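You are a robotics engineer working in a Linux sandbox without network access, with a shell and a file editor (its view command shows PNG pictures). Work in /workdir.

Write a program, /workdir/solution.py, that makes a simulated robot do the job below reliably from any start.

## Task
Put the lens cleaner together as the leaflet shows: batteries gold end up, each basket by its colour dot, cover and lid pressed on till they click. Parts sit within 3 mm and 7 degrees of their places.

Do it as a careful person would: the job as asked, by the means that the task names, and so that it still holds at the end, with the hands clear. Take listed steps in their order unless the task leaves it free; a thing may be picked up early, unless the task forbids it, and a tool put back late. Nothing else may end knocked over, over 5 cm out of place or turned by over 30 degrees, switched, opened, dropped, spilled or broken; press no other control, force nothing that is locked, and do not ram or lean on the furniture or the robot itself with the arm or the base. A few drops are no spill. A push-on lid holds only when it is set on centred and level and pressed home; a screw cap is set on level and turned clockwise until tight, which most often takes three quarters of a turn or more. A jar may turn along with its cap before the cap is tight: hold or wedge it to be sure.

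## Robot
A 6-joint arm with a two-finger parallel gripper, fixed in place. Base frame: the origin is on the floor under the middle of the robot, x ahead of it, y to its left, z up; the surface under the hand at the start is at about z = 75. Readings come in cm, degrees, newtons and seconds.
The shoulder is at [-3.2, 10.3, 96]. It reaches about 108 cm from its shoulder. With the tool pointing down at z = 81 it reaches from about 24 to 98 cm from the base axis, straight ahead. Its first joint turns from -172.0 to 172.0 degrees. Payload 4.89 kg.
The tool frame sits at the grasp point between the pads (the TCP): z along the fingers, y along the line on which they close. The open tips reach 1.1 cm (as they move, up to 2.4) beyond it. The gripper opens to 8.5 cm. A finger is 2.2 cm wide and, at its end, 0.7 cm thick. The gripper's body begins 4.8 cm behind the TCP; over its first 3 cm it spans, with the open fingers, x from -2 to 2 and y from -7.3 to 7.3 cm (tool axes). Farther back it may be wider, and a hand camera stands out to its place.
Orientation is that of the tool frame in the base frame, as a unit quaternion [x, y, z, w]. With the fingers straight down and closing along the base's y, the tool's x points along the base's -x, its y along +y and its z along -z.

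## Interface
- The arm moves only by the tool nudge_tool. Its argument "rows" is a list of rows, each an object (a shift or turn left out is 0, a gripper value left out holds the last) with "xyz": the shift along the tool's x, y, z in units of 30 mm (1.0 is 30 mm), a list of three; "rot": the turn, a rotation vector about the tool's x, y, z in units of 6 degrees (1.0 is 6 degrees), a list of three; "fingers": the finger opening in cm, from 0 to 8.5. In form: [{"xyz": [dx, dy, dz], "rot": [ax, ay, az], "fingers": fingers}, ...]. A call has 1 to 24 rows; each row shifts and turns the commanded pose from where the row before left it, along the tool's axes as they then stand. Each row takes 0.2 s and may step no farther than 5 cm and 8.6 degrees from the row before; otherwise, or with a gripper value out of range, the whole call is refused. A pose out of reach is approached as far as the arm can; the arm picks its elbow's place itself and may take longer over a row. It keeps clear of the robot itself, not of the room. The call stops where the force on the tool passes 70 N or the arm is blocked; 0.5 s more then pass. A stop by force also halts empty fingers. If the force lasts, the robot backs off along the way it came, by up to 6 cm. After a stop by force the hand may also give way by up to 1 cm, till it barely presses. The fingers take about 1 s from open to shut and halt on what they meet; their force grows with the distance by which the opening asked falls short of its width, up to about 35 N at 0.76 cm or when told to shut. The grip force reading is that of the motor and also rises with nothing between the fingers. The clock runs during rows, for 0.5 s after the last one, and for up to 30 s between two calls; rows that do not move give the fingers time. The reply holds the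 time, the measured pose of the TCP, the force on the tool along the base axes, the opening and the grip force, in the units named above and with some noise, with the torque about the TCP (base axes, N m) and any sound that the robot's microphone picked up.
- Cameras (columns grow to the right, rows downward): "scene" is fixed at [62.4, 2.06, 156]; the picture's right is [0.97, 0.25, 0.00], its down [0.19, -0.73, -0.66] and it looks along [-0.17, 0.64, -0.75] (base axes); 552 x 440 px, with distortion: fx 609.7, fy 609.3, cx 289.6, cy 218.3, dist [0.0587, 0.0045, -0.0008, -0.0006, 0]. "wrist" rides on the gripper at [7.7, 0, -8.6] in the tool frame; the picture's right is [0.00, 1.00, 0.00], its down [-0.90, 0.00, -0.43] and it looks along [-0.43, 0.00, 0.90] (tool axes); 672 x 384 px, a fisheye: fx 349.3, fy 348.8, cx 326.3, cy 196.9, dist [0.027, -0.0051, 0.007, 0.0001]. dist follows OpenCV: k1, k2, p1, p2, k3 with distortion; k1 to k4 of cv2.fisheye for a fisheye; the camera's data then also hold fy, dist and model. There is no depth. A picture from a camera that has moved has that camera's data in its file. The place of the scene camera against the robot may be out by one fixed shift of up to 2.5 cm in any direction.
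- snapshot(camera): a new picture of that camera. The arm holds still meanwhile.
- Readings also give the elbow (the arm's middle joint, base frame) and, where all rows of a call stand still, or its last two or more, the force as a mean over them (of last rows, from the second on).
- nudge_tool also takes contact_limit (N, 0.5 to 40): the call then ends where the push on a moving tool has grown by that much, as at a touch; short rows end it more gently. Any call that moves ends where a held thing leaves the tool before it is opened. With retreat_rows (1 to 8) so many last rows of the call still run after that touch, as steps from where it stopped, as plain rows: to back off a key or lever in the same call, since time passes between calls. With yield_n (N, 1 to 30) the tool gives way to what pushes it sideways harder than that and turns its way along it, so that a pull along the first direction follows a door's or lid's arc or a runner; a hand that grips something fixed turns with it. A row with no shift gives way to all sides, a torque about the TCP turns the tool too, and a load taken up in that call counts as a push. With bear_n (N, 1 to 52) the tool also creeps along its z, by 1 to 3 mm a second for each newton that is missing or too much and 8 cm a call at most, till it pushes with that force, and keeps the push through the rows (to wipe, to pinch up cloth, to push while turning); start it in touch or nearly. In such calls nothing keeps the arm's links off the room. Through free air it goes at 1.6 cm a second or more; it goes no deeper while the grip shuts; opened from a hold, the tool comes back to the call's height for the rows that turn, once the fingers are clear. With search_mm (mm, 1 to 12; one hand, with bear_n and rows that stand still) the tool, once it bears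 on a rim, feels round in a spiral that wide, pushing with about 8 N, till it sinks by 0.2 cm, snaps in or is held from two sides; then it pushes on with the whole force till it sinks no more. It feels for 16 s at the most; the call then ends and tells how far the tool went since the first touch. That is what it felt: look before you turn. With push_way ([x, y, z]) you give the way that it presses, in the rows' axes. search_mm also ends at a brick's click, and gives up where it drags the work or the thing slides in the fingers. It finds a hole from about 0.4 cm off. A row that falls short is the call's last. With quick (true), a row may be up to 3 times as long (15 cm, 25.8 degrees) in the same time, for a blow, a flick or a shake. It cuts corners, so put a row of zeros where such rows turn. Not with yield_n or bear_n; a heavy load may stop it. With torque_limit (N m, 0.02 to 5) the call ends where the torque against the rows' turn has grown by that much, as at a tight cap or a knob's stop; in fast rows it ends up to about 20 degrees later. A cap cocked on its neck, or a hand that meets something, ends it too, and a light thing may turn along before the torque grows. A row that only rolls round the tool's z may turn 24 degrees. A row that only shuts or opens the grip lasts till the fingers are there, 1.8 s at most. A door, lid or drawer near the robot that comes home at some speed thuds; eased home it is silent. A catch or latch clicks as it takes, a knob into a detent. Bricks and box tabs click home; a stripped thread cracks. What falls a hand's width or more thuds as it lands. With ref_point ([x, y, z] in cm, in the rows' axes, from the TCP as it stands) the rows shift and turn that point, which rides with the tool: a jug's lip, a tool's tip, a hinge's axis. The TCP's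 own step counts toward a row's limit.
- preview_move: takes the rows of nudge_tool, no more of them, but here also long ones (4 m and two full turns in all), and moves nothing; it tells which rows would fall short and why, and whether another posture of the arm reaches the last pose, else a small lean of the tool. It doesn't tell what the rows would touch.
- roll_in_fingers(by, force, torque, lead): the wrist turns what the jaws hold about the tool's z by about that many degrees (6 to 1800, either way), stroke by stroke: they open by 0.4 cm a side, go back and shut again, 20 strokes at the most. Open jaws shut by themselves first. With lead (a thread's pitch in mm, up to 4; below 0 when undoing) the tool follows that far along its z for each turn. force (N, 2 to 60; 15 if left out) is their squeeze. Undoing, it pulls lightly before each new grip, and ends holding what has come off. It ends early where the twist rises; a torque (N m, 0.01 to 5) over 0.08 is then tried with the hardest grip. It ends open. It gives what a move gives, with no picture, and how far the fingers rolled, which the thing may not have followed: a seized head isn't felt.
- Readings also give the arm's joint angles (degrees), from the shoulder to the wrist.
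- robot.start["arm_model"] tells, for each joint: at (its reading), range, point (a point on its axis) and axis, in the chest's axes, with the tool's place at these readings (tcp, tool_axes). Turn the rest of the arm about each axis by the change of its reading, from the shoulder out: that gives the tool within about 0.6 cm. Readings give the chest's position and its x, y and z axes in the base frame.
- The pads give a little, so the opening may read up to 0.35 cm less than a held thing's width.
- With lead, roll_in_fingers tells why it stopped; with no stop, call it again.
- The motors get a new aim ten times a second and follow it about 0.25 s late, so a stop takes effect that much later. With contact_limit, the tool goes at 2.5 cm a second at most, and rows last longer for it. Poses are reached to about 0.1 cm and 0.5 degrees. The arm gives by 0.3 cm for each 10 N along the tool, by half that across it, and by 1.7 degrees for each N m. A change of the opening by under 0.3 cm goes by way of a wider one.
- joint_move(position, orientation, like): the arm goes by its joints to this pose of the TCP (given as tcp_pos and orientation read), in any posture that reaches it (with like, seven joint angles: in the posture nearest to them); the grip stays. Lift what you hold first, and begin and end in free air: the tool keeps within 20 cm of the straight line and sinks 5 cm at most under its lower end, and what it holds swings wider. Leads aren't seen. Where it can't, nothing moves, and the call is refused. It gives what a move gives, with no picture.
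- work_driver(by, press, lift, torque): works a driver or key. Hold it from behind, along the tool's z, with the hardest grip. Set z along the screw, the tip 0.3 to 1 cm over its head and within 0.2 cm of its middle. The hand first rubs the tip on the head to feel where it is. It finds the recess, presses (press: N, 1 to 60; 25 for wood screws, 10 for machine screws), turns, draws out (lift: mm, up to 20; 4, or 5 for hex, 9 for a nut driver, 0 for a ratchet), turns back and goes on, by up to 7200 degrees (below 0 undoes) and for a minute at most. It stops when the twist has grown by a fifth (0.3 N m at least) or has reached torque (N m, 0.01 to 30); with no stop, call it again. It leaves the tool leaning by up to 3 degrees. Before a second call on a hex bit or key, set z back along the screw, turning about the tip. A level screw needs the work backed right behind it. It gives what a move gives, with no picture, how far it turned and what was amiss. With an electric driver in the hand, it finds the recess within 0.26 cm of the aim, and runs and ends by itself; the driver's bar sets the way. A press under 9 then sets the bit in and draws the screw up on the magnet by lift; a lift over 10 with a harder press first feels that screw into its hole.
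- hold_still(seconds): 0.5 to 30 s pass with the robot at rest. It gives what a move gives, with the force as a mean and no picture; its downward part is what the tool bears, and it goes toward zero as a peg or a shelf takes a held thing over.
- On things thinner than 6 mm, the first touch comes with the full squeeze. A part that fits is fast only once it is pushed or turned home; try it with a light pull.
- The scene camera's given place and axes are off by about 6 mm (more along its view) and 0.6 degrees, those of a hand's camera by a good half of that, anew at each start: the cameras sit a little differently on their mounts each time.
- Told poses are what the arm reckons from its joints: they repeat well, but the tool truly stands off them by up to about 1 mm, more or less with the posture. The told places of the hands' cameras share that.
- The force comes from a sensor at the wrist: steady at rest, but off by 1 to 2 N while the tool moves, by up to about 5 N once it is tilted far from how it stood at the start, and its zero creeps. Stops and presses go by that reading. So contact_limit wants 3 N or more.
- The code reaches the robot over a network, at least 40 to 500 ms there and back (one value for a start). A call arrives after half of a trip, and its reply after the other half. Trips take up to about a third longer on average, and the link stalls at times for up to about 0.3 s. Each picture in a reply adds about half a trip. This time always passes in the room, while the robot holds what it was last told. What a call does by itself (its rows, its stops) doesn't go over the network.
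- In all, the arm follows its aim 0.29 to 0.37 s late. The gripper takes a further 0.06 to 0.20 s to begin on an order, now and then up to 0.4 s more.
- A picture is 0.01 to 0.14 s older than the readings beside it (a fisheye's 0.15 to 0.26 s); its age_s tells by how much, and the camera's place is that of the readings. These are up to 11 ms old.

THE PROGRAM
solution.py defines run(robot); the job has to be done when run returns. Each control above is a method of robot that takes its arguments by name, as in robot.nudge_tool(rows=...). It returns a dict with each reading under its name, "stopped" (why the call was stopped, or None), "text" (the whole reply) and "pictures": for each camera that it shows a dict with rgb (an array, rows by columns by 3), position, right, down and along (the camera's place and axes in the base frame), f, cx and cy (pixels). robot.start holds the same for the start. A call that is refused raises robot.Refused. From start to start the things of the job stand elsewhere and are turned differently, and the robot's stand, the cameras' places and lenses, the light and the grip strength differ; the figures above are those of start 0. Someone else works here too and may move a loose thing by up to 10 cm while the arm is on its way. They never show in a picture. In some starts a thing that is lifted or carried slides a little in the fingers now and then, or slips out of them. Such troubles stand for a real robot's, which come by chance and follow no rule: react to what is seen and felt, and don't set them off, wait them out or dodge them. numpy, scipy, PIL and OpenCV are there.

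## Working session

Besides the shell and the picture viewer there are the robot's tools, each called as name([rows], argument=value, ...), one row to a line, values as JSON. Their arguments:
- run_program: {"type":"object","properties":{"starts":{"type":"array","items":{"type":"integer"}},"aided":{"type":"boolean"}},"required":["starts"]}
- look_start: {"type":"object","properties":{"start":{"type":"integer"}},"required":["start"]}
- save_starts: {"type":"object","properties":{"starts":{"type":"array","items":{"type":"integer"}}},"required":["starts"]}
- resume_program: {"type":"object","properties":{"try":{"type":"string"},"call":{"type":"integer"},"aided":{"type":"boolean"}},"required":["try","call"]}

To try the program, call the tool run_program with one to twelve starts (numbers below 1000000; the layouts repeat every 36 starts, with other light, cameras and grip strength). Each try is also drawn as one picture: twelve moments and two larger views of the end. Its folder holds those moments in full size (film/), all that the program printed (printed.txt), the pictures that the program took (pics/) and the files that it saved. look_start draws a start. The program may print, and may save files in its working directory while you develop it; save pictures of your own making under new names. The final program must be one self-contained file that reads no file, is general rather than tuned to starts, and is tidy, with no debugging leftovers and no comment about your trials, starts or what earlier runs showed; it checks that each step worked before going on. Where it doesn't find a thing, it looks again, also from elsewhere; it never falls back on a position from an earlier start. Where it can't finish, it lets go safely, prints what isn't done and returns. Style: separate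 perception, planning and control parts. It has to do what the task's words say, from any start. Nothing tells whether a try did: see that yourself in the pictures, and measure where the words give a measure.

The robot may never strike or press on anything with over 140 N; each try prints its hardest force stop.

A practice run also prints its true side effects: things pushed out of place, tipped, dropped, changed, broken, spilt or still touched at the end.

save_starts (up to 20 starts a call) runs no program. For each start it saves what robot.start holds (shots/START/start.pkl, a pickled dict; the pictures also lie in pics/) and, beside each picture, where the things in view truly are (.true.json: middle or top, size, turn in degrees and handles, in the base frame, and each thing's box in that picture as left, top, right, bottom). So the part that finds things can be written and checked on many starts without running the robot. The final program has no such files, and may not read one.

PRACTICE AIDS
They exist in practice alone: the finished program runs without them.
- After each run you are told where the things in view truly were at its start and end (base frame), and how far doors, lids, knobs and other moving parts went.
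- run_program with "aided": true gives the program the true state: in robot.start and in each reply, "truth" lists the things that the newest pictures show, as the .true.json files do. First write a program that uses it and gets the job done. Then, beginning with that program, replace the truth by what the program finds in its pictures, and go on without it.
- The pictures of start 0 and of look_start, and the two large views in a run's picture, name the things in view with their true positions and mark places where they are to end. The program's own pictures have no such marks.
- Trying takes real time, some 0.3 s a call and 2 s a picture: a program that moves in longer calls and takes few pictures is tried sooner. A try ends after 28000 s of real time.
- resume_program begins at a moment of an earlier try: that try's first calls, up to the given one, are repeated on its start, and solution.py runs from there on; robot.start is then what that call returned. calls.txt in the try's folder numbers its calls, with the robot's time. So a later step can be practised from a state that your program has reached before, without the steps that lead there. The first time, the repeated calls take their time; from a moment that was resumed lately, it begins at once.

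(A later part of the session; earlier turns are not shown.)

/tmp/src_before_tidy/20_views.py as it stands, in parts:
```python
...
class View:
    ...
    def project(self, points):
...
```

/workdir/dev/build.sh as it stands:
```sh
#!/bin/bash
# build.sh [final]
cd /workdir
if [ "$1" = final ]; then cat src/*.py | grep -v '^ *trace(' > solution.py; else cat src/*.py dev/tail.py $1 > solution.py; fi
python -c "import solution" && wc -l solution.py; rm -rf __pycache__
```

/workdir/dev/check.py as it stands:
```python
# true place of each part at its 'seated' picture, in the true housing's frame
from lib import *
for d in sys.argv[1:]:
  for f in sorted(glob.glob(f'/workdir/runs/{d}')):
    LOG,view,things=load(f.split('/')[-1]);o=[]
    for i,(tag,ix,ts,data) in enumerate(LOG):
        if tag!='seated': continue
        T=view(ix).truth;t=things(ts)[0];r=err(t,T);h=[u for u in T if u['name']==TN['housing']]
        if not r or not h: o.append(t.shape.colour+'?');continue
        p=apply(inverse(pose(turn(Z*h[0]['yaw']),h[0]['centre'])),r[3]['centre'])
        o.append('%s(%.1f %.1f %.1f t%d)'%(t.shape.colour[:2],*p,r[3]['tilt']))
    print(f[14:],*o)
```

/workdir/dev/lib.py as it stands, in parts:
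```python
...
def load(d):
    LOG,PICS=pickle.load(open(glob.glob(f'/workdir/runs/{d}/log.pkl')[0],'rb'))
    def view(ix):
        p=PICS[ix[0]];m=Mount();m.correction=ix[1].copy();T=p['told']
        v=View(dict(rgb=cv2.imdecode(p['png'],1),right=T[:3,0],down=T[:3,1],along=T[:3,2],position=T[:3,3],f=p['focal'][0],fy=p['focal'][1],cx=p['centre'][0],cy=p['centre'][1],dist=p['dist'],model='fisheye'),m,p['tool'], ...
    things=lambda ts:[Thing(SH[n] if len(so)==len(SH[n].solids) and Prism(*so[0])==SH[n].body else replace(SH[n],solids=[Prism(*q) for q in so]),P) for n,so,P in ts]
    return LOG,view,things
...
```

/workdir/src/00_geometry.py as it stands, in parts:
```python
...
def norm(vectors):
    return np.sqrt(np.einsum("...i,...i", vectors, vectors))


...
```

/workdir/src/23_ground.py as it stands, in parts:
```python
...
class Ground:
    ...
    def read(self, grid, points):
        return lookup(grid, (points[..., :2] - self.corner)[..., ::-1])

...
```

run_program(starts=[50,51,52,53,54,55,56,57,58,59,60,61], aided=true)

```text
start 50: the program ran to its end; ended at 460 s after 174 calls; force stops 0; side effects: none; picture: runs/017_start50/film.png
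truly, at the start (base frame, cm): lens cleaner housing middle [65.7, 54.3, 77.0], turned 26.0 degrees; green battery middle [69.6, 46.4, 77.5], turned -83.0 degrees; green battery middle [51.8, 51.9, 77.5], turned -22.0 degrees; rinsing tank middle [78.9, 60.1, 76.2], turned -141.0 degrees; red lens basket middle [47.5, 68.9, 77.2], turned 148.0 degrees; blue lens basket middle [58.8, 57.1, 76.2], turned 46.0 degrees; battery cover middle [82.7, 45.9, 77.4], turned -61.0 degrees; tank lid middle [57.9, 76.1, 76.6], turned 139.0 degrees
truly, at the end (base frame, cm): lens cleaner housing middle [65.7, 54.3, 77.0], turned 26.0 degrees; rinsing tank middle [63.9, 53.4, 78.2], turned -154.0 degrees; battery cover middle [69.2, 55.9, 79.4], turned 25.0 degrees; tank lid middle [63.9, 53.4, 79.7], turned -155.0 degrees; first lens cleaner parts board middle [57.4, 69.1, 75.4], turned -47.0 degrees; second lens cleaner parts board middle [76.1, 39.2, 75.9], turned -63.0 degrees; lens cleaner leaflet middle [81.4, 82.5, 88.3], turned -45.0 degrees; lens solution bottle middle [99.3, 43.3, 85.6], turned -38.0 degrees; funnel middle [54.5, 86.9, 78.1], turned -5.0 degrees; blue flip lid middle [101.3, 65.4, 83.7], turned to -0.0 degrees (shut 0.0, open 150.0); bottle cap middle [101.3, 65.4, 82.4], turned -35.0 degrees; blue-capped travel bottle middle [101.3, 65.4, 79.0], turned -35.0 degrees
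truly, parts that move: pump head slides from 0 (shut) to 13 (open) mm: -0 at the start, -0 to -0 on the way, -0 at the end; blue flip lid turns from 0 (shut) to 150 (open) degrees: -0 at the start, -0 to -0 on the way, -0 at the end; blue flip lid turns from 0 (shut) to 150 (open) degrees: -0 at the start, -0 to -0 on the way, -0 at the end; blue flip lid turns from 0 (shut) to 150 (open) degrees: -0 at the start, -0 to -0 on the way, -0 at the end; pink flip lid turns from 0 (shut) to 150 (open) degrees: -0 at the start, -0 to -0 on the way, -0 at the end; middle desk drawer slides from 0 (shut) to 390 (open) mm: 0 at the start, 0 to 0 on the way, 0 at the end
Setback: the red basket slipped out of the fingers.
The lens cleaner is put together.

start 51: the program ran to its end; ended at 316 s after 143 calls; force stops 0; side effects: none; picture: runs/017_start51/film.png
truly, at the start (base frame, cm): lens cleaner housing middle [44.3, 53.6, 77.0], turned -147.0 degrees; green battery middle [55.1, 68.0, 77.5], turned 47.0 degrees; green battery middle [55.3, 52.5, 75.7], turned -141.0 degrees; rinsing tank middle [36.1, 65.6, 77.0], turned -161.0 degrees; red lens basket middle [41.2, 83.3, 77.2], turned 77.0 degrees; blue lens basket middle [47.8, 70.3, 77.2], turned -47.0 degrees; battery cover middle [63.2, 48.0, 77.4], turned -171.0 degrees; tank lid middle [51.3, 74.8, 76.6], turned -69.0 degrees; second lens cleaner parts board middle [63.4, 47.0, 75.9], turned -51.0 degrees; pump head middle [81.4, 46.9, 99.8], slid to -0.0 (shut 0.0, open 1.3); screw pump middle [81.6, 46.8, 86.5], turned -38.0 degrees; first lens cleaner parts board middle [41.9, 73.1, 75.4], turned -37.0 degrees
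truly, at the end (base frame, cm): lens cleaner housing middle [44.3, 53.5, 77.0], turned -146.0 degrees; rinsing tank middle [46.2, 54.7, 78.2], turned -147.0 degrees; battery cover middle [41.2, 51.4, 79.4], turned -146.0 degrees; tank lid middle [46.2, 54.7, 79.7], turned -147.0 degrees; second lens cleaner parts board middle [63.4, 47.0, 75.9], turned -51.0 degrees; first lens cleaner parts board middle [41.9, 73.1, 75.4], turned -37.0 degrees; pump head middle [81.4, 46.9, 99.8], slid to -0.0 (shut 0.0, open 1.3); screw pump middle [81.6, 46.8, 86.5], turned -38.0 degrees; lens solution bottle middle [81.6, 46.8, 85.6], turned -38.0 degrees; lens cleaner leaflet middle [65.3, 87.2, 88.3], turned -40.0 degrees; funnel middle [36.8, 90.4, 78.1], turned -5.0 degrees; blue flip lid middle [83.7, 68.9, 83.7], turned to -0.0 degrees (shut 0.0, open 150.0); bottle cap middle [83.7, 68.9, 82.4], turned -35.0 degrees; blue-capped travel bottle middle [83.7, 68.9, 79.0], turned -35.0 degrees
truly, parts that move: pump head slides from 0 (shut) to 13 (open) mm: -0 at the start, -0 to -0 on the way, -0 at the end; blue flip lid turns from 0 (shut) to 150 (open) degrees: -0 at the start, -0 to -0 on the way, -0 at the end; blue flip lid turns from 0 (shut) to 150 (open) degrees: -0 at the start, -0 to -0 on the way, -0 at the end; blue flip lid turns from 0 (shut) to 150 (open) degrees: -0 at the start, -0 to -0 on the way, -0 at the end; pink flip lid turns from 0 (shut) to 150 (open) degrees: -0 at the start, -0 to -0 on the way, -0 at the end
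The lens cleaner is put together.

start 52: the program ran to its end; ended at 294 s after 125 calls; force stops 0; side effects: none; picture: runs/017_start52/film.png
truly, at the start (base frame, cm): lens cleaner housing middle [35.0, 47.2, 77.0], turned -43.0 degrees; green battery middle [60.3, 30.5, 78.3], turned 107.0 degrees; green battery middle [76.1, 38.0, 77.5], turned -134.0 degrees; rinsing tank middle [47.8, 41.7, 76.2], turned -159.0 degrees; red lens basket middle [36.5, 61.4, 77.2], turned -73.0 degrees; blue lens basket middle [41.9, 53.5, 77.2], turned 11.0 degrees; battery cover middle [57.4, 57.0, 76.6], turned 41.0 degrees; tank lid middle [47.8, 69.2, 76.6], turned -75.0 degrees; pump head middle [85.0, 36.4, 99.8], slid to -0.0 (shut 0.0, open 1.3); screw pump middle [85.1, 36.2, 86.5], turned -38.0 degrees; second lens cleaner parts board middle [61.4, 38.0, 75.9], turned -34.0 degrees
truly, at the end (base frame, cm): lens cleaner housing middle [35.0, 47.2, 77.0], turned -43.0 degrees; rinsing tank middle [33.5, 48.6, 78.2], turned 137.0 degrees; battery cover middle [37.8, 44.6, 79.4], turned -43.0 degrees; tank lid middle [33.5, 48.6, 79.7], turned 137.0 degrees; first lens cleaner parts board middle [44.5, 61.6, 75.4], turned -49.0 degrees; second lens cleaner parts board middle [61.4, 38.0, 75.9], turned -34.0 degrees; funnel middle [40.3, 79.9, 78.1], turned -5.0 degrees; lens cleaner leaflet middle [67.9, 75.1, 88.3], turned -50.0 degrees
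truly, parts that move: pump head slides from 0 (shut) to 13 (open) mm: -0 at the start, -0 to -0 on the way, -0 at the end; blue flip lid turns from 0 (shut) to 150 (open) degrees: -0 at the start, -0 to -0 on the way, -0 at the end; blue flip lid turns from 0 (shut) to 150 (open) degrees: -0 at the start, -0 to -0 on the way, -0 at the end; blue flip lid turns from 0 (shut) to 150 (open) degrees: -0 at the start, -0 to -0 on the way, -0 at the end
The lens cleaner is put together.

start 53: the program ran to its end; ended at 392 s after 156 calls; force stops 0; side effects: none; picture: runs/017_start53/film.png
truly, at the start (base frame, cm): lens cleaner housing middle [61.2, 49.5, 77.0], turned -68.0 degrees; green battery middle [83.1, 43.7, 78.3], turned 50.0 degrees; green battery middle [91.9, 54.1, 77.5], turned -141.0 degrees; rinsing tank middle [47.9, 54.7, 76.2], turned 175.0 degrees; red lens basket middle [60.4, 68.0, 77.2], turned -16.0 degrees; blue lens basket middle [57.1, 61.8, 77.2], turned -160.0 degrees; battery cover middle [71.7, 58.9, 76.6], turned 165.0 degrees; tank lid middle [67.7, 69.2, 76.4], turned -58.0 degrees
truly, at the end (base frame, cm): lens cleaner housing middle [61.1, 49.5, 77.0], turned -68.0 degrees; rinsing tank middle [60.4, 51.5, 78.2], turned -68.0 degrees; battery cover middle [62.6, 45.9, 79.4], turned 112.0 degrees; tank lid middle [60.4, 51.5, 79.7], turned -68.0 degrees; first lens cleaner parts board middle [56.7, 68.4, 75.4], turned -45.0 degrees; second lens cleaner parts board middle [80.0, 40.7, 75.9], turned -43.0 degrees; pump head middle [99.1, 43.4, 99.8], slid to -0.0 (shut 0.0, open 1.3); screw pump middle [99.3, 43.3, 86.5], turned -38.0 degrees; lens cleaner leaflet middle [83.8, 83.4, 88.3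], turned -51.0 degrees; funnel middle [54.5, 86.9, 78.1], turned -5.0 degrees; lens solution bottle middle [99.3, 43.3, 85.6], turned -38.0 degrees
truly, parts that move: pump head slides from 0 (shut) to 13 (open) mm: -0 at the start, -0 to -0 on the way, -0 at the end; blue flip lid turns from 0 (shut) to 150 (open) degrees: -0 at the start, -0 to -0 on the way, -0 at the end; blue flip lid turns from 0 (shut) to 150 (open) degrees: -0 at the start, -0 to -0 on the way, -0 at the end; blue flip lid turns from 0 (shut) to 150 (open) degrees: -0 at the start, -0 to -0 on the way, -0 at the end; pink flip lid turns from 0 (shut) to 150 (open) degrees: -0 at the start, -0 to -0 on the way, -0 at the end
The lens cleaner is put together.

start 54: the program ran to its end; ended at 374 s after 164 calls; force stops 0; side effects: none; picture: runs/017_start54/film.png
truly, at the start (base frame, cm): lens cleaner housing middle [61.5, 64.1, 77.0], turned 85.0 degrees; green battery middle [48.7, 59.8, 77.5], turned 167.0 degrees; green battery middle [60.8, 49.1, 77.5], turned -93.0 degrees; rinsing tank middle [52.2, 52.9, 76.2], turned 95.0 degrees; red lens basket middle [41.4, 73.3, 77.2], turned 42.0 degrees; blue lens basket middle [49.4, 71.2, 77.2], turned -18.0 degrees; battery cover middle [75.2, 55.9, 77.4], turned 85.0 degrees; tank lid middle [53.3, 83.6, 76.6], turned 84.0 degrees
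truly, at the end (base frame, cm): lens cleaner housing middle [61.5, 64.1, 77.0], turned 85.0 degrees; rinsing tank middle [61.4, 62.0, 78.2], turned 85.0 degrees; battery cover middle [61.8, 67.9, 79.4], turned 85.0 degrees; tank lid middle [61.4, 62.0, 79.7], turned 85.0 degrees; second lens cleaner parts board middle [75.5, 56.2, 75.9], turned -44.0 degrees; first lens cleaner parts board middle [49.6, 75.5, 75.4], turned -45.0 degrees; pump head middle [92.0, 50.5, 99.8], slid to -0.0 (shut 0.0, open 1.3); screw pump middle [92.2, 50.3, 86.5], turned -38.0 degrees; lens solution bottle middle [92.2, 50.3, 85.6], turned -38.0 degrees; lens cleaner leaflet middle [70.8, 93.2, 88.3], turned -48.0 degrees; blue flip lid middle [94.3, 72.4, 83.7], turned to -0.0 degrees (shut 0.0, open 150.0); bottle cap middle [94.3, 72.4, 82.4], turned -35.0 degrees; blue-capped travel bottle middle [94.3, 72.4, 79.0], turned -35.0 degrees; blue flip lid middle [99.3, 68.7, 83.7], turned to -0.0 degrees (shut 0.0, open 150.0); bottle cap middle [99.3, 68.7, 82.4], turned -70.0 degrees; funnel middle [47.4, 94.0, 78.1], turned -5.0 degrees
truly, parts that move: pump head slides from 0 (shut) to 13 (open) mm: -0 at the start, -0 to -0 on the way, -0 at the end; blue flip lid turns from 0 (shut) to 150 (open) degrees: -0 at the start, -0 to -0 on the way, -0 at the end; blue flip lid turns from 0 (shut) to 150 (open) degrees: -0 at the start, -0 to -0 on the way, -0 at the end; blue flip lid turns from 0 (shut) to 150 (open) degrees: -0 at the start, -0 to -0 on the way, -0 at the end
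Setback: the battery slipped out of the fingers.
Setback: the battery slipped out of the fingers.
The lens cleaner is put together.

start 55: the program ran to its end; ended at 314 s after 128 calls; force stops 0; side effects: none; picture: runs/017_start55/film.png
truly, at the start (base frame, cm): lens cleaner housing middle [40.1, 51.4, 77.0], turned -120.0 degrees; green battery middle [41.9, 39.4, 77.5], turned -36.0 degrees; green battery middle [68.7, 42.9, 77.5], turned -16.0 degrees; rinsing tank middle [25.7, 71.8, 76.6], turned 23.0 degrees; red lens basket middle [34.0, 68.6, 77.2], turned -139.0 degrees; blue lens basket middle [38.7, 66.2, 77.2], turned -50.0 degrees; battery cover middle [57.1, 50.0, 77.4], turned -65.0 degrees; tank lid middle [43.9, 70.6, 76.6], turned -126.0 degrees; second lens cleaner parts board middle [56.8, 44.5, 75.9], turned -43.0 degrees; first lens cleaner parts board middle [36.5, 68.9, 75.4], turned -50.0 degrees
truly, at the end (base frame, cm): lens cleaner housing middle [40.0, 51.3, 77.0], turned -120.0 degrees; rinsing tank middle [41.1, 53.2, 78.2], turned 60.0 degrees; battery cover middle [38.1, 48.0, 79.4], turned -120.0 degrees; tank lid middle [41.1, 53.2, 79.7], turned -120.0 degrees; first lens cleaner parts board middle [36.5, 68.9, 75.4], turned -50.0 degrees; second lens cleaner parts board middle [56.8, 44.5, 75.9], turned -43.0 degrees; lens cleaner leaflet middle [57.7, 83.3, 88.3], turned -46.0 degrees; pump head middle [77.9, 43.4, 99.8], slid to -0.0 (shut 0.0, open 1.3); screw pump middle [78.1, 43.3, 86.5], turned -38.0 degrees; funnel middle [33.2, 86.9, 78.1], turned -5.0 degrees; lens solution bottle middle [78.1, 43.3, 85.6], turned -38.0 degrees
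truly, parts that move: pump head slides from 0 (shut) to 13 (open) mm: -0 at the start, -0 to -0 on the way, -0 at the end; blue flip lid turns from 0 (shut) to 150 (open) degrees: -0 at the start, -0 to -0 on the way, -0 at the end; blue flip lid turns from 0 (shut) to 150 (open) degrees: -0 at the start, -0 to -0 on the way, -0 at the end; blue flip lid turns from 0 (shut) to 150 (open) degrees: -0 at the start, -0 to -0 on the way, -0 at the end; pink flip lid turns from 0 (shut) to 150 (open) degrees: -0 at the start, -0 to -0 on the way, -0 at the end
The lens cleaner is put together.

start 56: the program ran to its end; ended at 332 s after 128 calls; force stops 0; side effects: none; picture: runs/017_start56/film.png
truly, at the start (base frame, cm): lens cleaner housing middle [64.8, 46.1, 77.0], turned 25.0 degrees; green battery middle [71.6, 63.9, 77.5], turned 37.0 degrees; green battery middle [92.2, 28.7, 77.5], turned 152.0 degrees; rinsing tank middle [48.5, 66.2, 76.7], turned -10.0 degrees; red lens basket middle [51.1, 52.8, 76.4], turned 31.0 degrees; blue lens basket middle [65.0, 59.9, 77.2], turned -41.0 degrees; battery cover middle [91.7, 52.1, 77.1], turned 104.0 degrees; tank lid middle [63.3, 68.7, 76.6], turned -78.0 degrees
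truly, at the end (base frame, cm): lens cleaner housing middle [64.8, 46.1, 77.0], turned 25.0 degrees; rinsing tank middle [62.9, 45.3, 78.2], turned 25.0 degrees; battery cover middle [68.2, 47.7, 79.4], turned -156.0 degrees; tank lid middle [62.9, 45.3, 79.7], turned -155.0 degrees; first lens cleaner parts board middle [60.2, 64.9, 75.4], turned -45.0 degrees; second lens cleaner parts board middle [84.7, 43.3, 75.9], turned -45.0 degrees; pump head middle [102.7, 39.9, 99.8], slid to -0.0 (shut 0.0, open 1.3); screw pump middle [102.8, 39.7, 86.5], turned -38.0 degrees; lens cleaner leaflet middle [82.1, 80.4, 88.3], turned -41.0 degrees; lens solution bottle middle [102.8, 39.7, 85.6], turned -38.0 degrees; funnel middle [58.0, 83.4, 78.1], turned -5.0 degrees
truly, parts that move: pump head slides from 0 (shut) to 13 (open) mm: -0 at the start, -0 to -0 on the way, -0 at the end; blue flip lid turns from 0 (shut) to 150 (open) degrees: -0 at the start, -0 to -0 on the way, -0 at the end; blue flip lid turns from 0 (shut) to 150 (open) degrees: -0 at the start, -0 to -0 on the way, -0 at the end; blue flip lid turns from 0 (shut) to 150 (open) degrees: -0 at the start, -0 to -0 on the way, -0 at the end; middle desk drawer slides from 0 (shut) to 390 (open) mm: 0 at the start, 0 to 0 on the way, 0 at the end
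The lens cleaner is put together.

start 57: the program ran to its end; ended at 323 s after 148 calls; force stops 0; side effects: none; picture: runs/017_start57/film.png
truly, at the start (base frame, cm): lens cleaner housing middle [58.5, 49.3, 77.0], turned 35.0 degrees; green battery middle [83.8, 36.7, 77.5], turned 115.0 degrees; green battery middle [63.1, 26.3, 77.5], turned 7.0 degrees; rinsing tank middle [66.4, 59.1, 76.2], turned 26.0 degrees; red lens basket middle [44.9, 71.6, 76.3], turned -131.0 degrees; blue lens basket middle [43.4, 55.3, 77.2], turned 42.0 degrees; battery cover middle [74.4, 45.2, 77.4], turned -98.0 degrees; tank lid middle [58.8, 65.3, 76.6], turned -175.0 degrees; first lens cleaner parts board middle [49.6, 61.4, 75.4], turned -45.0 degrees
truly, at the end (base frame, cm): lens cleaner housing middle [58.5, 49.3, 77.0], turned 35.0 degrees; rinsing tank middle [56.8, 48.1, 78.2], turned 35.0 degrees; battery cover middle [61.6, 51.5, 79.4], turned -145.0 degrees; tank lid middle [56.8, 48.1, 79.7], turned -145.0 degrees; first lens cleaner parts board middle [49.6, 61.4, 75.4], turned -45.0 degrees; second lens cleaner parts board middle [70.0, 38.1, 75.9], turned -39.0 degrees; lens cleaner leaflet middle [74.1, 74.2, 88.3], turned -42.0 degrees; pump head middle [92.0, 36.3, 99.8], slid to -0.0 (shut 0.0, open 1.3); screw pump middle [92.2, 36.2, 86.5], turned -38.0 degrees; funnel middle [47.4, 79.8, 78.1], turned -5.0 degrees; lens solution bottle middle [92.2, 36.2, 85.6], turned -38.0 degrees; blue-capped travel bottle middle [94.3, 58.3, 79.0], turned -35.0 degrees
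truly, parts that move: pink flip lid turns from 0 (shut) to 150 (open) degrees: -0 at the start, -0 to -0 on the way, -0 at the end; blue flip lid turns from 0 (shut) to 150 (open) degrees: -0 at the start, -0 to -0 on the way, -0 at the end; pump head slides from 0 (shut) to 13 (open) mm: -0 at the start, -0 to -0 on the way, -0 at the end; blue flip lid turns from 0 (shut) to 150 (open) degrees: -0 at the start, -0 to -0 on the way, -0 at the end; blue flip lid turns from 0 (shut) to 150 (open) degrees: -0 at the start, -0 to -0 on the way, -0 at the end
Setback: the battery cover slipped out of the fingers.
The lens cleaner is put together.

start 58: the program ran to its end; ended at 286 s after 133 calls; force stops 0; side effects: none; picture: runs/017_start58/film.png
truly, at the start (base frame, cm): lens cleaner housing middle [48.9, 58.7, 77.0], turned 2.0 degrees; green battery middle [68.9, 37.6, 77.5], turned 149.0 degrees; green battery middle [55.0, 37.5, 77.5], turned -27.0 degrees; rinsing tank middle [39.3, 71.5, 77.0], turned -125.0 degrees; red lens basket middle [30.3, 72.1, 77.2], turned -19.0 degrees; blue lens basket middle [47.9, 71.8, 77.2], turned -27.0 degrees; battery cover middle [66.3, 54.5, 77.4], turned 76.0 degrees; tank lid middle [45.7, 78.5, 76.6], turned -45.0 degrees
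truly, at the end (base frame, cm): lens cleaner housing middle [48.7, 58.6, 77.0], turned 7.0 degrees; rinsing tank middle [46.7, 58.3, 78.2], turned -173.0 degrees; battery cover middle [52.5, 59.1, 79.4], turned 7.0 degrees; tank lid middle [46.7, 58.3, 79.7], turned -173.0 degrees; first lens cleaner parts board middle [41.1, 73.9, 75.4], turned -45.0 degrees; second lens cleaner parts board middle [66.5, 50.3, 75.9], turned -45.0 degrees; lens cleaner leaflet middle [64.3, 87.1, 88.3], turned -44.0 degrees; pump head middle [81.4, 47.0, 99.8], slid to -0.0 (shut 0.0, open 1.3); screw pump middle [81.6, 46.8, 86.5], turned -38.0 degrees; lens solution bottle middle [81.6, 46.8, 85.6], turned -38.0 degrees; funnel middle [36.8, 90.5, 78.1], turned -5.0 degrees; blue flip lid middle [83.6, 68.9, 83.7], turned to -0.0 degrees (shut 0.0, open 150.0); bottle cap middle [83.7, 68.9, 82.4], turned -35.0 degrees; blue-capped travel bottle middle [83.7, 68.9, 79.0], turned -35.0 degrees; blue flip lid middle [88.6, 65.2, 83.7], turned to -0.0 degrees (shut 0.0, open 150.0)
truly, parts that move: pump head slides from 0 (shut) to 13 (open) mm: -0 at the start, -0 to -0 on the way, -0 at the end; pink flip lid turns from 0 (shut) to 150 (open) degrees: -0 at the start, -0 to -0 on the way, -0 at the end; blue flip lid turns from 0 (shut) to 150 (open) degrees: -0 at the start, -0 to -0 on the way, -0 at the end; blue flip lid turns from 0 (shut) to 150 (open) degrees: -0 at the start, -0 to -0 on the way, -0 at the end; blue flip lid turns from 0 (shut) to 150 (open) degrees: -0 at the start, -0 to -0 on the way, -0 at the end; top desk drawer slides from 0 (shut) to 390 (open) mm: 0 at the start, 0 to 0 on the way, 0 at the end
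The lens cleaner is put together.

start 59: the program ran to its end; ended at 355 s after 136 calls; force stops 0; side effects: none; picture: runs/017_start59/film.png
truly, at the start (base frame, cm): lens cleaner housing middle [59.5, 54.4, 77.0], turned -47.0 degrees; green battery middle [73.9, 55.6, 77.5], turned 109.0 degrees; green battery middle [65.7, 38.0, 78.3], turned 124.0 degrees; rinsing tank middle [51.3, 45.4, 76.2], turned 119.0 degrees; red lens basket middle [38.1, 57.4, 76.7], turned 81.0 degrees; blue lens basket middle [48.1, 53.5, 76.2], turned -135.0 degrees; battery cover middle [74.4, 42.0, 77.4], turned 34.0 degrees; tank lid middle [46.7, 70.1, 76.6], turned 65.0 degrees; second lens cleaner parts board middle [68.8, 37.6, 75.9], turned -45.0 degrees; pump head middle [88.5, 39.9, 99.8], slid to -0.0 (shut 0.0, open 1.3); screw pump middle [88.7, 39.8, 86.5], turned -38.0 degrees
truly, at the end (base frame, cm): lens cleaner housing middle [59.5, 54.4, 77.0], turned -47.0 degrees; rinsing tank middle [58.1, 55.9, 78.2], turned 133.0 degrees; battery cover middle [62.1, 51.6, 79.4], turned 134.0 degrees; tank lid middle [58.1, 55.9, 79.7], turned -47.0 degrees; first lens cleaner parts board middle [45.9, 64.7, 75.4], turned -52.0 degrees; lens cleaner leaflet middle [67.3, 81.2, 88.3], turned -43.0 degrees; second lens cleaner parts board middle [68.8, 37.6, 75.9], turned -45.0 degrees; blue flip lid middle [90.7, 61.9, 83.7], turned to -0.0 degrees (shut 0.0, open 150.0); bottle cap middle [90.7, 61.9, 82.4], turned -35.0 degrees; lens solution bottle middle [88.7, 39.8, 85.6], turned -38.0 degrees; funnel middle [43.8, 83.4, 78.1], turned -5.0 degrees; blue-capped travel bottle middle [90.7, 61.9, 79.0], turned -35.0 degrees;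 blue flip lid middle [95.7, 58.2, 83.7], turned to -0.0 degrees (shut 0.0, open 150.0); bottle cap middle [95.7, 58.2, 82.4], turned -70.0 degrees; blue-capped travel bottle middle [95.7, 58.2, 79.0], turned -70.0 degrees
truly, parts that move: pump head slides from 0 (shut) to 13 (open) mm: -0 at the start, -0 to -0 on the way, -0 at the end; blue flip lid turns from 0 (shut) to 150 (open) degrees: -0 at the start, -0 to -0 on the way, -0 at the end; blue flip lid turns from 0 (shut) to 150 (open) degrees: -0 at the start, -0 to -0 on the way, -0 at the end; blue flip lid turns from 0 (shut) to 150 (open) degrees: -0 at the start, -0 to -0 on the way, -0 at the end
The lens cleaner is put together.

start 60: the program ran to its end; ended at 273 s after 123 calls; force stops 0; side effects: none; picture: runs/017_start60/film.png
truly, at the start (base frame, cm): lens cleaner housing middle [51.5, 58.1, 77.0], turned -134.0 degrees; green battery middle [46.5, 45.4, 77.5], turned 112.0 degrees; green battery middle [65.1, 56.3, 78.3], turned 74.0 degrees; rinsing tank middle [42.0, 60.4, 76.2], turned -149.0 degrees; red lens basket middle [30.3, 76.1, 76.4], turned 35.0 degrees; blue lens basket middle [44.7, 67.6, 77.2], turned 132.0 degrees; battery cover middle [57.7, 71.4, 76.6], turned 145.0 degrees; tank lid middle [46.0, 76.6, 76.6], turned -49.0 degrees; pump head middle [81.4, 46.9, 99.8], slid to -0.0 (shut 0.0, open 1.3); screw pump middle [81.6, 46.8, 86.5], turned -38.0 degrees; second lens cleaner parts board middle [64.6, 52.1, 75.9], turned -48.0 degrees; lens solution bottle middle [81.6, 46.8, 85.6], turned -38.0 degrees
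truly, at the end (base frame, cm): lens cleaner housing middle [51.5, 58.0, 77.0], turned -134.0 degrees; rinsing tank middle [53.0, 59.6, 78.2], turned -134.0 degrees; battery cover middle [48.9, 55.3, 79.4], turned 46.0 degrees; tank lid middle [53.0, 59.6, 79.7], turned -134.0 degrees; second lens cleaner parts board middle [64.6, 52.1, 75.9], turned -48.0 degrees; first lens cleaner parts board middle [41.0, 72.2, 75.4], turned -49.0 degrees; pump head middle [81.4, 46.9, 99.8], slid to -0.0 (shut 0.0, open 1.3); lens cleaner leaflet middle [65.1, 85.8, 88.3], turned -42.0 degrees; screw pump middle [81.6, 46.8, 86.5], turned -38.0 degrees; lens solution bottle middle [81.6, 46.8, 85.6], turned -38.0 degrees; blue flip lid middle [83.7, 68.9, 83.7], turned to -0.0 degrees (shut 0.0, open 150.0); bottle cap middle [83.7, 68.9, 82.4], turned -35.0 degrees; blue-capped travel bottle middle [83.7, 68.9, 79.0], turned -35.0 degrees; blue flip lid middle [88.6, 65.2, 83.7], turned to -0.0 degrees (shut 0.0, open 150.0); bottle cap middle [88.7, 65.2, 82.4], turned -70.0 degrees; funnel middle [36.8, 90.4, 78.1], turned -5.0 degrees
truly, parts that move: pump head slides from 0 (shut) to 13 (open) mm: -0 at the start, -0 to -0 on the way, -0 at the end; blue flip lid turns from 0 (shut) to 150 (open) degrees: -0 at the start, -0 to -0 on the way, -0 at the end; blue flip lid turns from 0 (shut) to 150 (open) degrees: -0 at the start, -0 to -0 on the way, -0 at the end; blue flip lid turns from 0 (shut) to 150 (open) degrees: -0 at the start, -0 to -0 on the way, -0 at the end; pink flip lid turns from 0 (shut) to 150 (open) degrees: -0 at the start, -0 to -0 on the way, -0 at the end
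The lens cleaner is put together.

start 61: the program ran to its end; ended at 355 s after 154 calls; force stops 0; side effects: none; picture: runs/017_start61/film.png
truly, at the start (base frame, cm): lens cleaner housing middle [67.2, 53.9, 77.0], turned -128.0 degrees; green battery middle [63.8, 62.2, 77.5], turned 65.0 degrees; green battery middle [56.3, 39.0, 77.5], turned -131.0 degrees; rinsing tank middle [49.1, 40.8, 76.2], turned 156.0 degrees; red lens basket middle [39.9, 59.0, 77.2], turned 76.0 degrees; blue lens basket middle [60.4, 57.9, 76.2], turned 50.0 degrees; battery cover middle [82.0, 41.5, 77.1], turned -66.0 degrees; tank lid middle [55.9, 67.2, 76.6], turned 81.0 degrees; pump head middle [92.0, 36.3, 99.8], slid to -0.0 (shut 0.0, open 1.3); screw pump middle [92.2, 36.2, 86.5], turned -38.0 degrees; second lens cleaner parts board middle [71.4, 40.6, 75.9], turned -46.0 degrees
truly, at the end (base frame, cm): lens cleaner housing middle [67.2, 53.9, 77.0], turned -128.0 degrees; rinsing tank middle [68.5, 55.5, 78.2], turned -128.0 degrees; battery cover middle [64.9, 50.9, 79.4], turned -128.0 degrees; tank lid middle [68.5, 55.5, 79.7], turned 51.0 degrees; lens cleaner leaflet middle [74.1, 76.7, 88.3], turned -47.0 degrees; second lens cleaner parts board middle [71.3, 40.6, 75.9], turned -46.0 degrees; first lens cleaner parts board middle [49.6, 61.4, 75.4], turned -45.0 degrees; screw pump middle [92.2, 36.2, 86.5], turned -38.0 degrees; blue-capped travel bottle middle [94.3, 58.3, 79.0], turned -35.0 degrees; lens solution bottle middle [92.2, 36.2, 85.6], turned -38.0 degrees; blue flip lid middle [99.3, 54.6, 83.7], turned to -0.0 degrees (shut 0.0, open 150.0); bottle cap middle [99.3, 54.6, 82.4], turned -70.0 degrees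; blue-capped travel bottle middle [99.3, 54.6, 79.0], turned -70.0 degrees; funnel middle [47.4, 79.8, 78.1], turned -5.0 degrees
truly, parts that move: pump head slides from 0 (shut) to 13 (open) mm: -0 at the start, -0 to -0 on the way, -0 at the end; pink flip lid turns from 0 (shut) to 150 (open) degrees: -0 at the start, -0 to -0 on the way, -0 at the end; blue flip lid turns from 0 (shut) to 150 (open) degrees: -0 at the start, -0 to -0 on the way, -0 at the end; blue flip lid turns from 0 (shut) to 150 (open) degrees: -0 at the start, -0 to -0 on the way, -0 at the end; blue flip lid turns from 0 (shut) to 150 (open) degrees: -0 at the start, -0 to -0 on the way, -0 at the end
Setback: the blue basket is not where it was.
The lens cleaner is put together.
```

```bash
cd /workdir; python dev/check.py '017_*' | sed 's/ t0//g'; cat > /tmp/a.py <<'EOF'
exec(open('/workdir/dev/lib.py').read())
for f in sorted(glob.glob('runs/017*/log.pkl')):
    LOG=pickle.load(open(f,'rb'))[0]
    N=[l[3][0] for l in LOG if l[0]=='nudge']
    print(f[14:16],[r['heard'] for r in N if r.get('heard')],'%.0f'%max(norm(np.array(r['force'])) for r in N),end=' | ')
EOF
python /tmp/a.py; ls runs/017_start50/pics | head -4; ls runs/017_start50/pics | wc -l; head -5 runs/017_start50/calls.txt | cut -c1-200
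```

```text
017_start50 gr(3.8 -0.9 1.1) gr(3.9 0.9 1.1) sl(3.8 -0.1 2.4) mi(-2.0 -0.0 1.2) re(-3.5 0.1 1.8) bl(-0.6 -0.1 1.8) te(-2.0 -0.0 2.7)
017_start51 gr(3.7 -0.9 1.1) gr(3.8 1.0 1.1) sl(3.7 0.0 2.4) mi(-2.2 0.0 1.2) bl(-0.7 0.0 1.8) re(-3.7 -0.0 1.8) te(-2.2 0.1 2.7)
017_start52 gr(3.8 0.9 1.1) gr(3.8 -0.8 1.1) sl(3.8 0.0 2.4) mi(-2.1 0.0 1.2) re(-3.5 -0.0 1.8) bl(-0.5 -0.1 1.8) te(-2.1 0.0 2.7)
017_start53 gr(3.7 1.0 1.1) gr(3.7 -0.9 1.1) sl(3.8 0.1 2.4) mi(-2.1 -0.0 1.2) re(-3.6 -0.1 1.8) bl(-0.6 0.0 1.8) te(-2.1 0.1 2.7)
017_start54 gr(3.8 -1.0 1.1) gr(3.8 0.9 1.1) sl(3.8 0.0 2.4) mi(-2.1 0.0 1.2) re(-3.5 -0.0 1.8) bl(-0.6 0.0 1.8) te(-2.1 -0.1 2.7)
017_start55 gr(3.9 -0.9 1.1) gr(3.8 0.9 1.1) sl(3.8 0.0 2.4) mi(-2.1 0.1 1.2) re(-3.6 0.1 1.8) bl(-0.6 0.0 1.8) te(-2.2 0.0 2.7)
017_start56 gr(3.8 -0.9 1.1) gr(3.8 1.0 1.1) sl(3.8 0.0 2.4) mi(-2.1 0.1 1.2) re(-3.7 0.1 1.8) bl(-0.6 0.1 1.8) te(-2.1 0.1 2.7)
017_start57 gr(3.7 0.9 1.1) gr(3.8 -0.9 1.1) sl(3.8 0.0 2.4) mi(-2.1 -0.0 1.2) bl(-0.6 0.0 1.8) re(-3.5 0.0 1.8) te(-2.1 -0.0 2.7)
017_start58 gr(3.8 0.9 1.1) gr(3.9 -0.9 1.1) sl(3.8 0.1 2.4) mi(-2.1 -0.0 1.2) re(-3.5 -0.1 1.8) bl(-0.6 -0.0 1.8) te(-2.0 -0.1 2.7)
017_start59 gr(3.9 -0.9 1.1) gr(3.8 1.0 1.1) sl(3.8 -0.0 2.4) mi(-2.1 -0.0 1.2) re(-3.5 0.0 1.8) bl(-0.6 0.0 1.8) te(-2.1 -0.0 2.7)
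017_start60 gr(3.8 -0.9 1.1) gr(3.8 1.0 1.1) sl(3.7 0.0 2.4) mi(-2.3 0.0 1.2) re(-3.7 0.1 1.8) bl(-0.7 0.0 1.8) te(-2.2 -0.0 2.7)
017_start61 gr(3.8 -1.0 1.1) gr(3.8 1.0 1.1) sl(3.8 0.0 2.4) mi(-2.1 0.0 1.2) re(-3.6 0.1 1.8) bl(-0.6 0.1 1.8) te(-2.1 0.0 2.7)
50 ['snap', 'snap'] 16 | 51 ['snap', 'snap'] 18 | 52 ['snap', 'snap'] 17 | 53 ['snap', 'snap'] 19 | 54 ['snap', 'snap'] 16 | 55 ['snap', 'snap'] 16 | 56 ['snap', 'snap'] 18 | 57 ['snap', 'snap'] 17 | 58 ['snap', 'snap'] 17 | 59 ['snap', 'snap'] 17 | 60 ['snap', 'snap'] 17 | 61 ['snap', 'snap'] 17 | 000_scene.json
000_scene.png
000_wrist.json
000_wrist.png
106
1 1.4 s nudge_tool
2 4.3 s nudge_tool
3 4.6 s snapshot
4 6.8 s nudge_tool
5 7.1 s snapshot
```

```bash
cd /workdir && python - <<'EOF'
import cv2,pickle,numpy as np,json,glob
im=cv2.imread('runs/017_start57/pics/000_scene.png')
T=json.load(open(glob.glob('shots/21/pics/*scene.true.json')[0]));T=T if isinstance(T,list) else T.get('things',T)
b=[u for u in T if 'leaflet' in u['name']][0];l,t,r,bo=[int(v) for k,v in enumerate(b[[k for k in b if 'box' in k][0]])]
cv2.imwrite('dev/a.png',cv2.resize(im[max(t,0):bo,max(l,0):r],None,fx=3.2,fy=3.2,interpolation=cv2.INTER_CUBIC))
EOF
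dev/build.sh final; cp solution.py /tmp/final_v1.py; sed -n '/^class Assembler/,/moving and looking/p' solution.py
```

```text
1977 solution.py
class Assembler:
    """Fits the parts one by one. After any setback it surveys the table and goes on from what it finds."""
    MOST_SETBACKS, MOST_ACTIONS = 16, 90

    def __init__(self, robot):
        self.robot, self.arm, self.scene = robot, Arm(robot), Scene()
        self.planner = Planner(Kinematics(robot.start), self.scene)
        self.plan = None   # the transfer in hand

    def run(self):
        setbacks, lost = 0, True
        for _ in range(self.MOST_ACTIONS):
            if self.arm.popped:
                print("A catch has let go.")
                self.arm.popped = False
                self.scene.doubt_catches()
            try:
                if lost:
                    self.survey(setbacks)
                    lost = False
                elif self.scene.held:
                    self.put()
                elif self.scene.unpressed:
                    self.press_home(self.scene.unpressed[0])
                elif self.scene.next_seats:
                    self.pick()
                else:
                    break
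            except Setback as setback:
                print(f"Setback: {setback}.")
                setbacks, lost = setbacks + 1, True
                if setbacks > self.MOST_SETBACKS:
                    break
        self.finish()

    # ----- moving and looking -----Traceback (most recent call last):
  File "<stdin>", line 4, in <module>
IndexError: list index out of range
```

View /workdir/dev/a.png

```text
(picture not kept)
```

```bash
cd /workdir && cat > /tmp/a.py <<'EOF'
exec(open('/workdir/dev/lib.py').read())
best=[]
for d in ('017_start57','017_start50','017_start59','017_start61'):
    LOG,view,things=load(d)
    for i,l in enumerate(LOG):
        if l[1]:
            v=view(l[1]);u=[u for u in v.truth or [] if 'leaflet' in u['name']]
            if u:
                p=v.project(np.array(u[0]['centre']));best.append((abs(p[1]-170)+.3*abs(p[0]-336),d,i,v,p))
best.sort(key=lambda b:b[0]);_,d,i,v,p=best[0];print(d,i,p)
x=int(np.clip(p[0]-230,0,212));cv2.imwrite('dev/a.png',cv2.resize((v.rgb[:340,x:x+460,::-1]*255).astype(np.uint8),None,fx=2,fy=2,interpolation=cv2.INTER_CUBIC))
EOF
python /tmp/a.py
```

```text
017_start57 162 [346.609 248.852]
```

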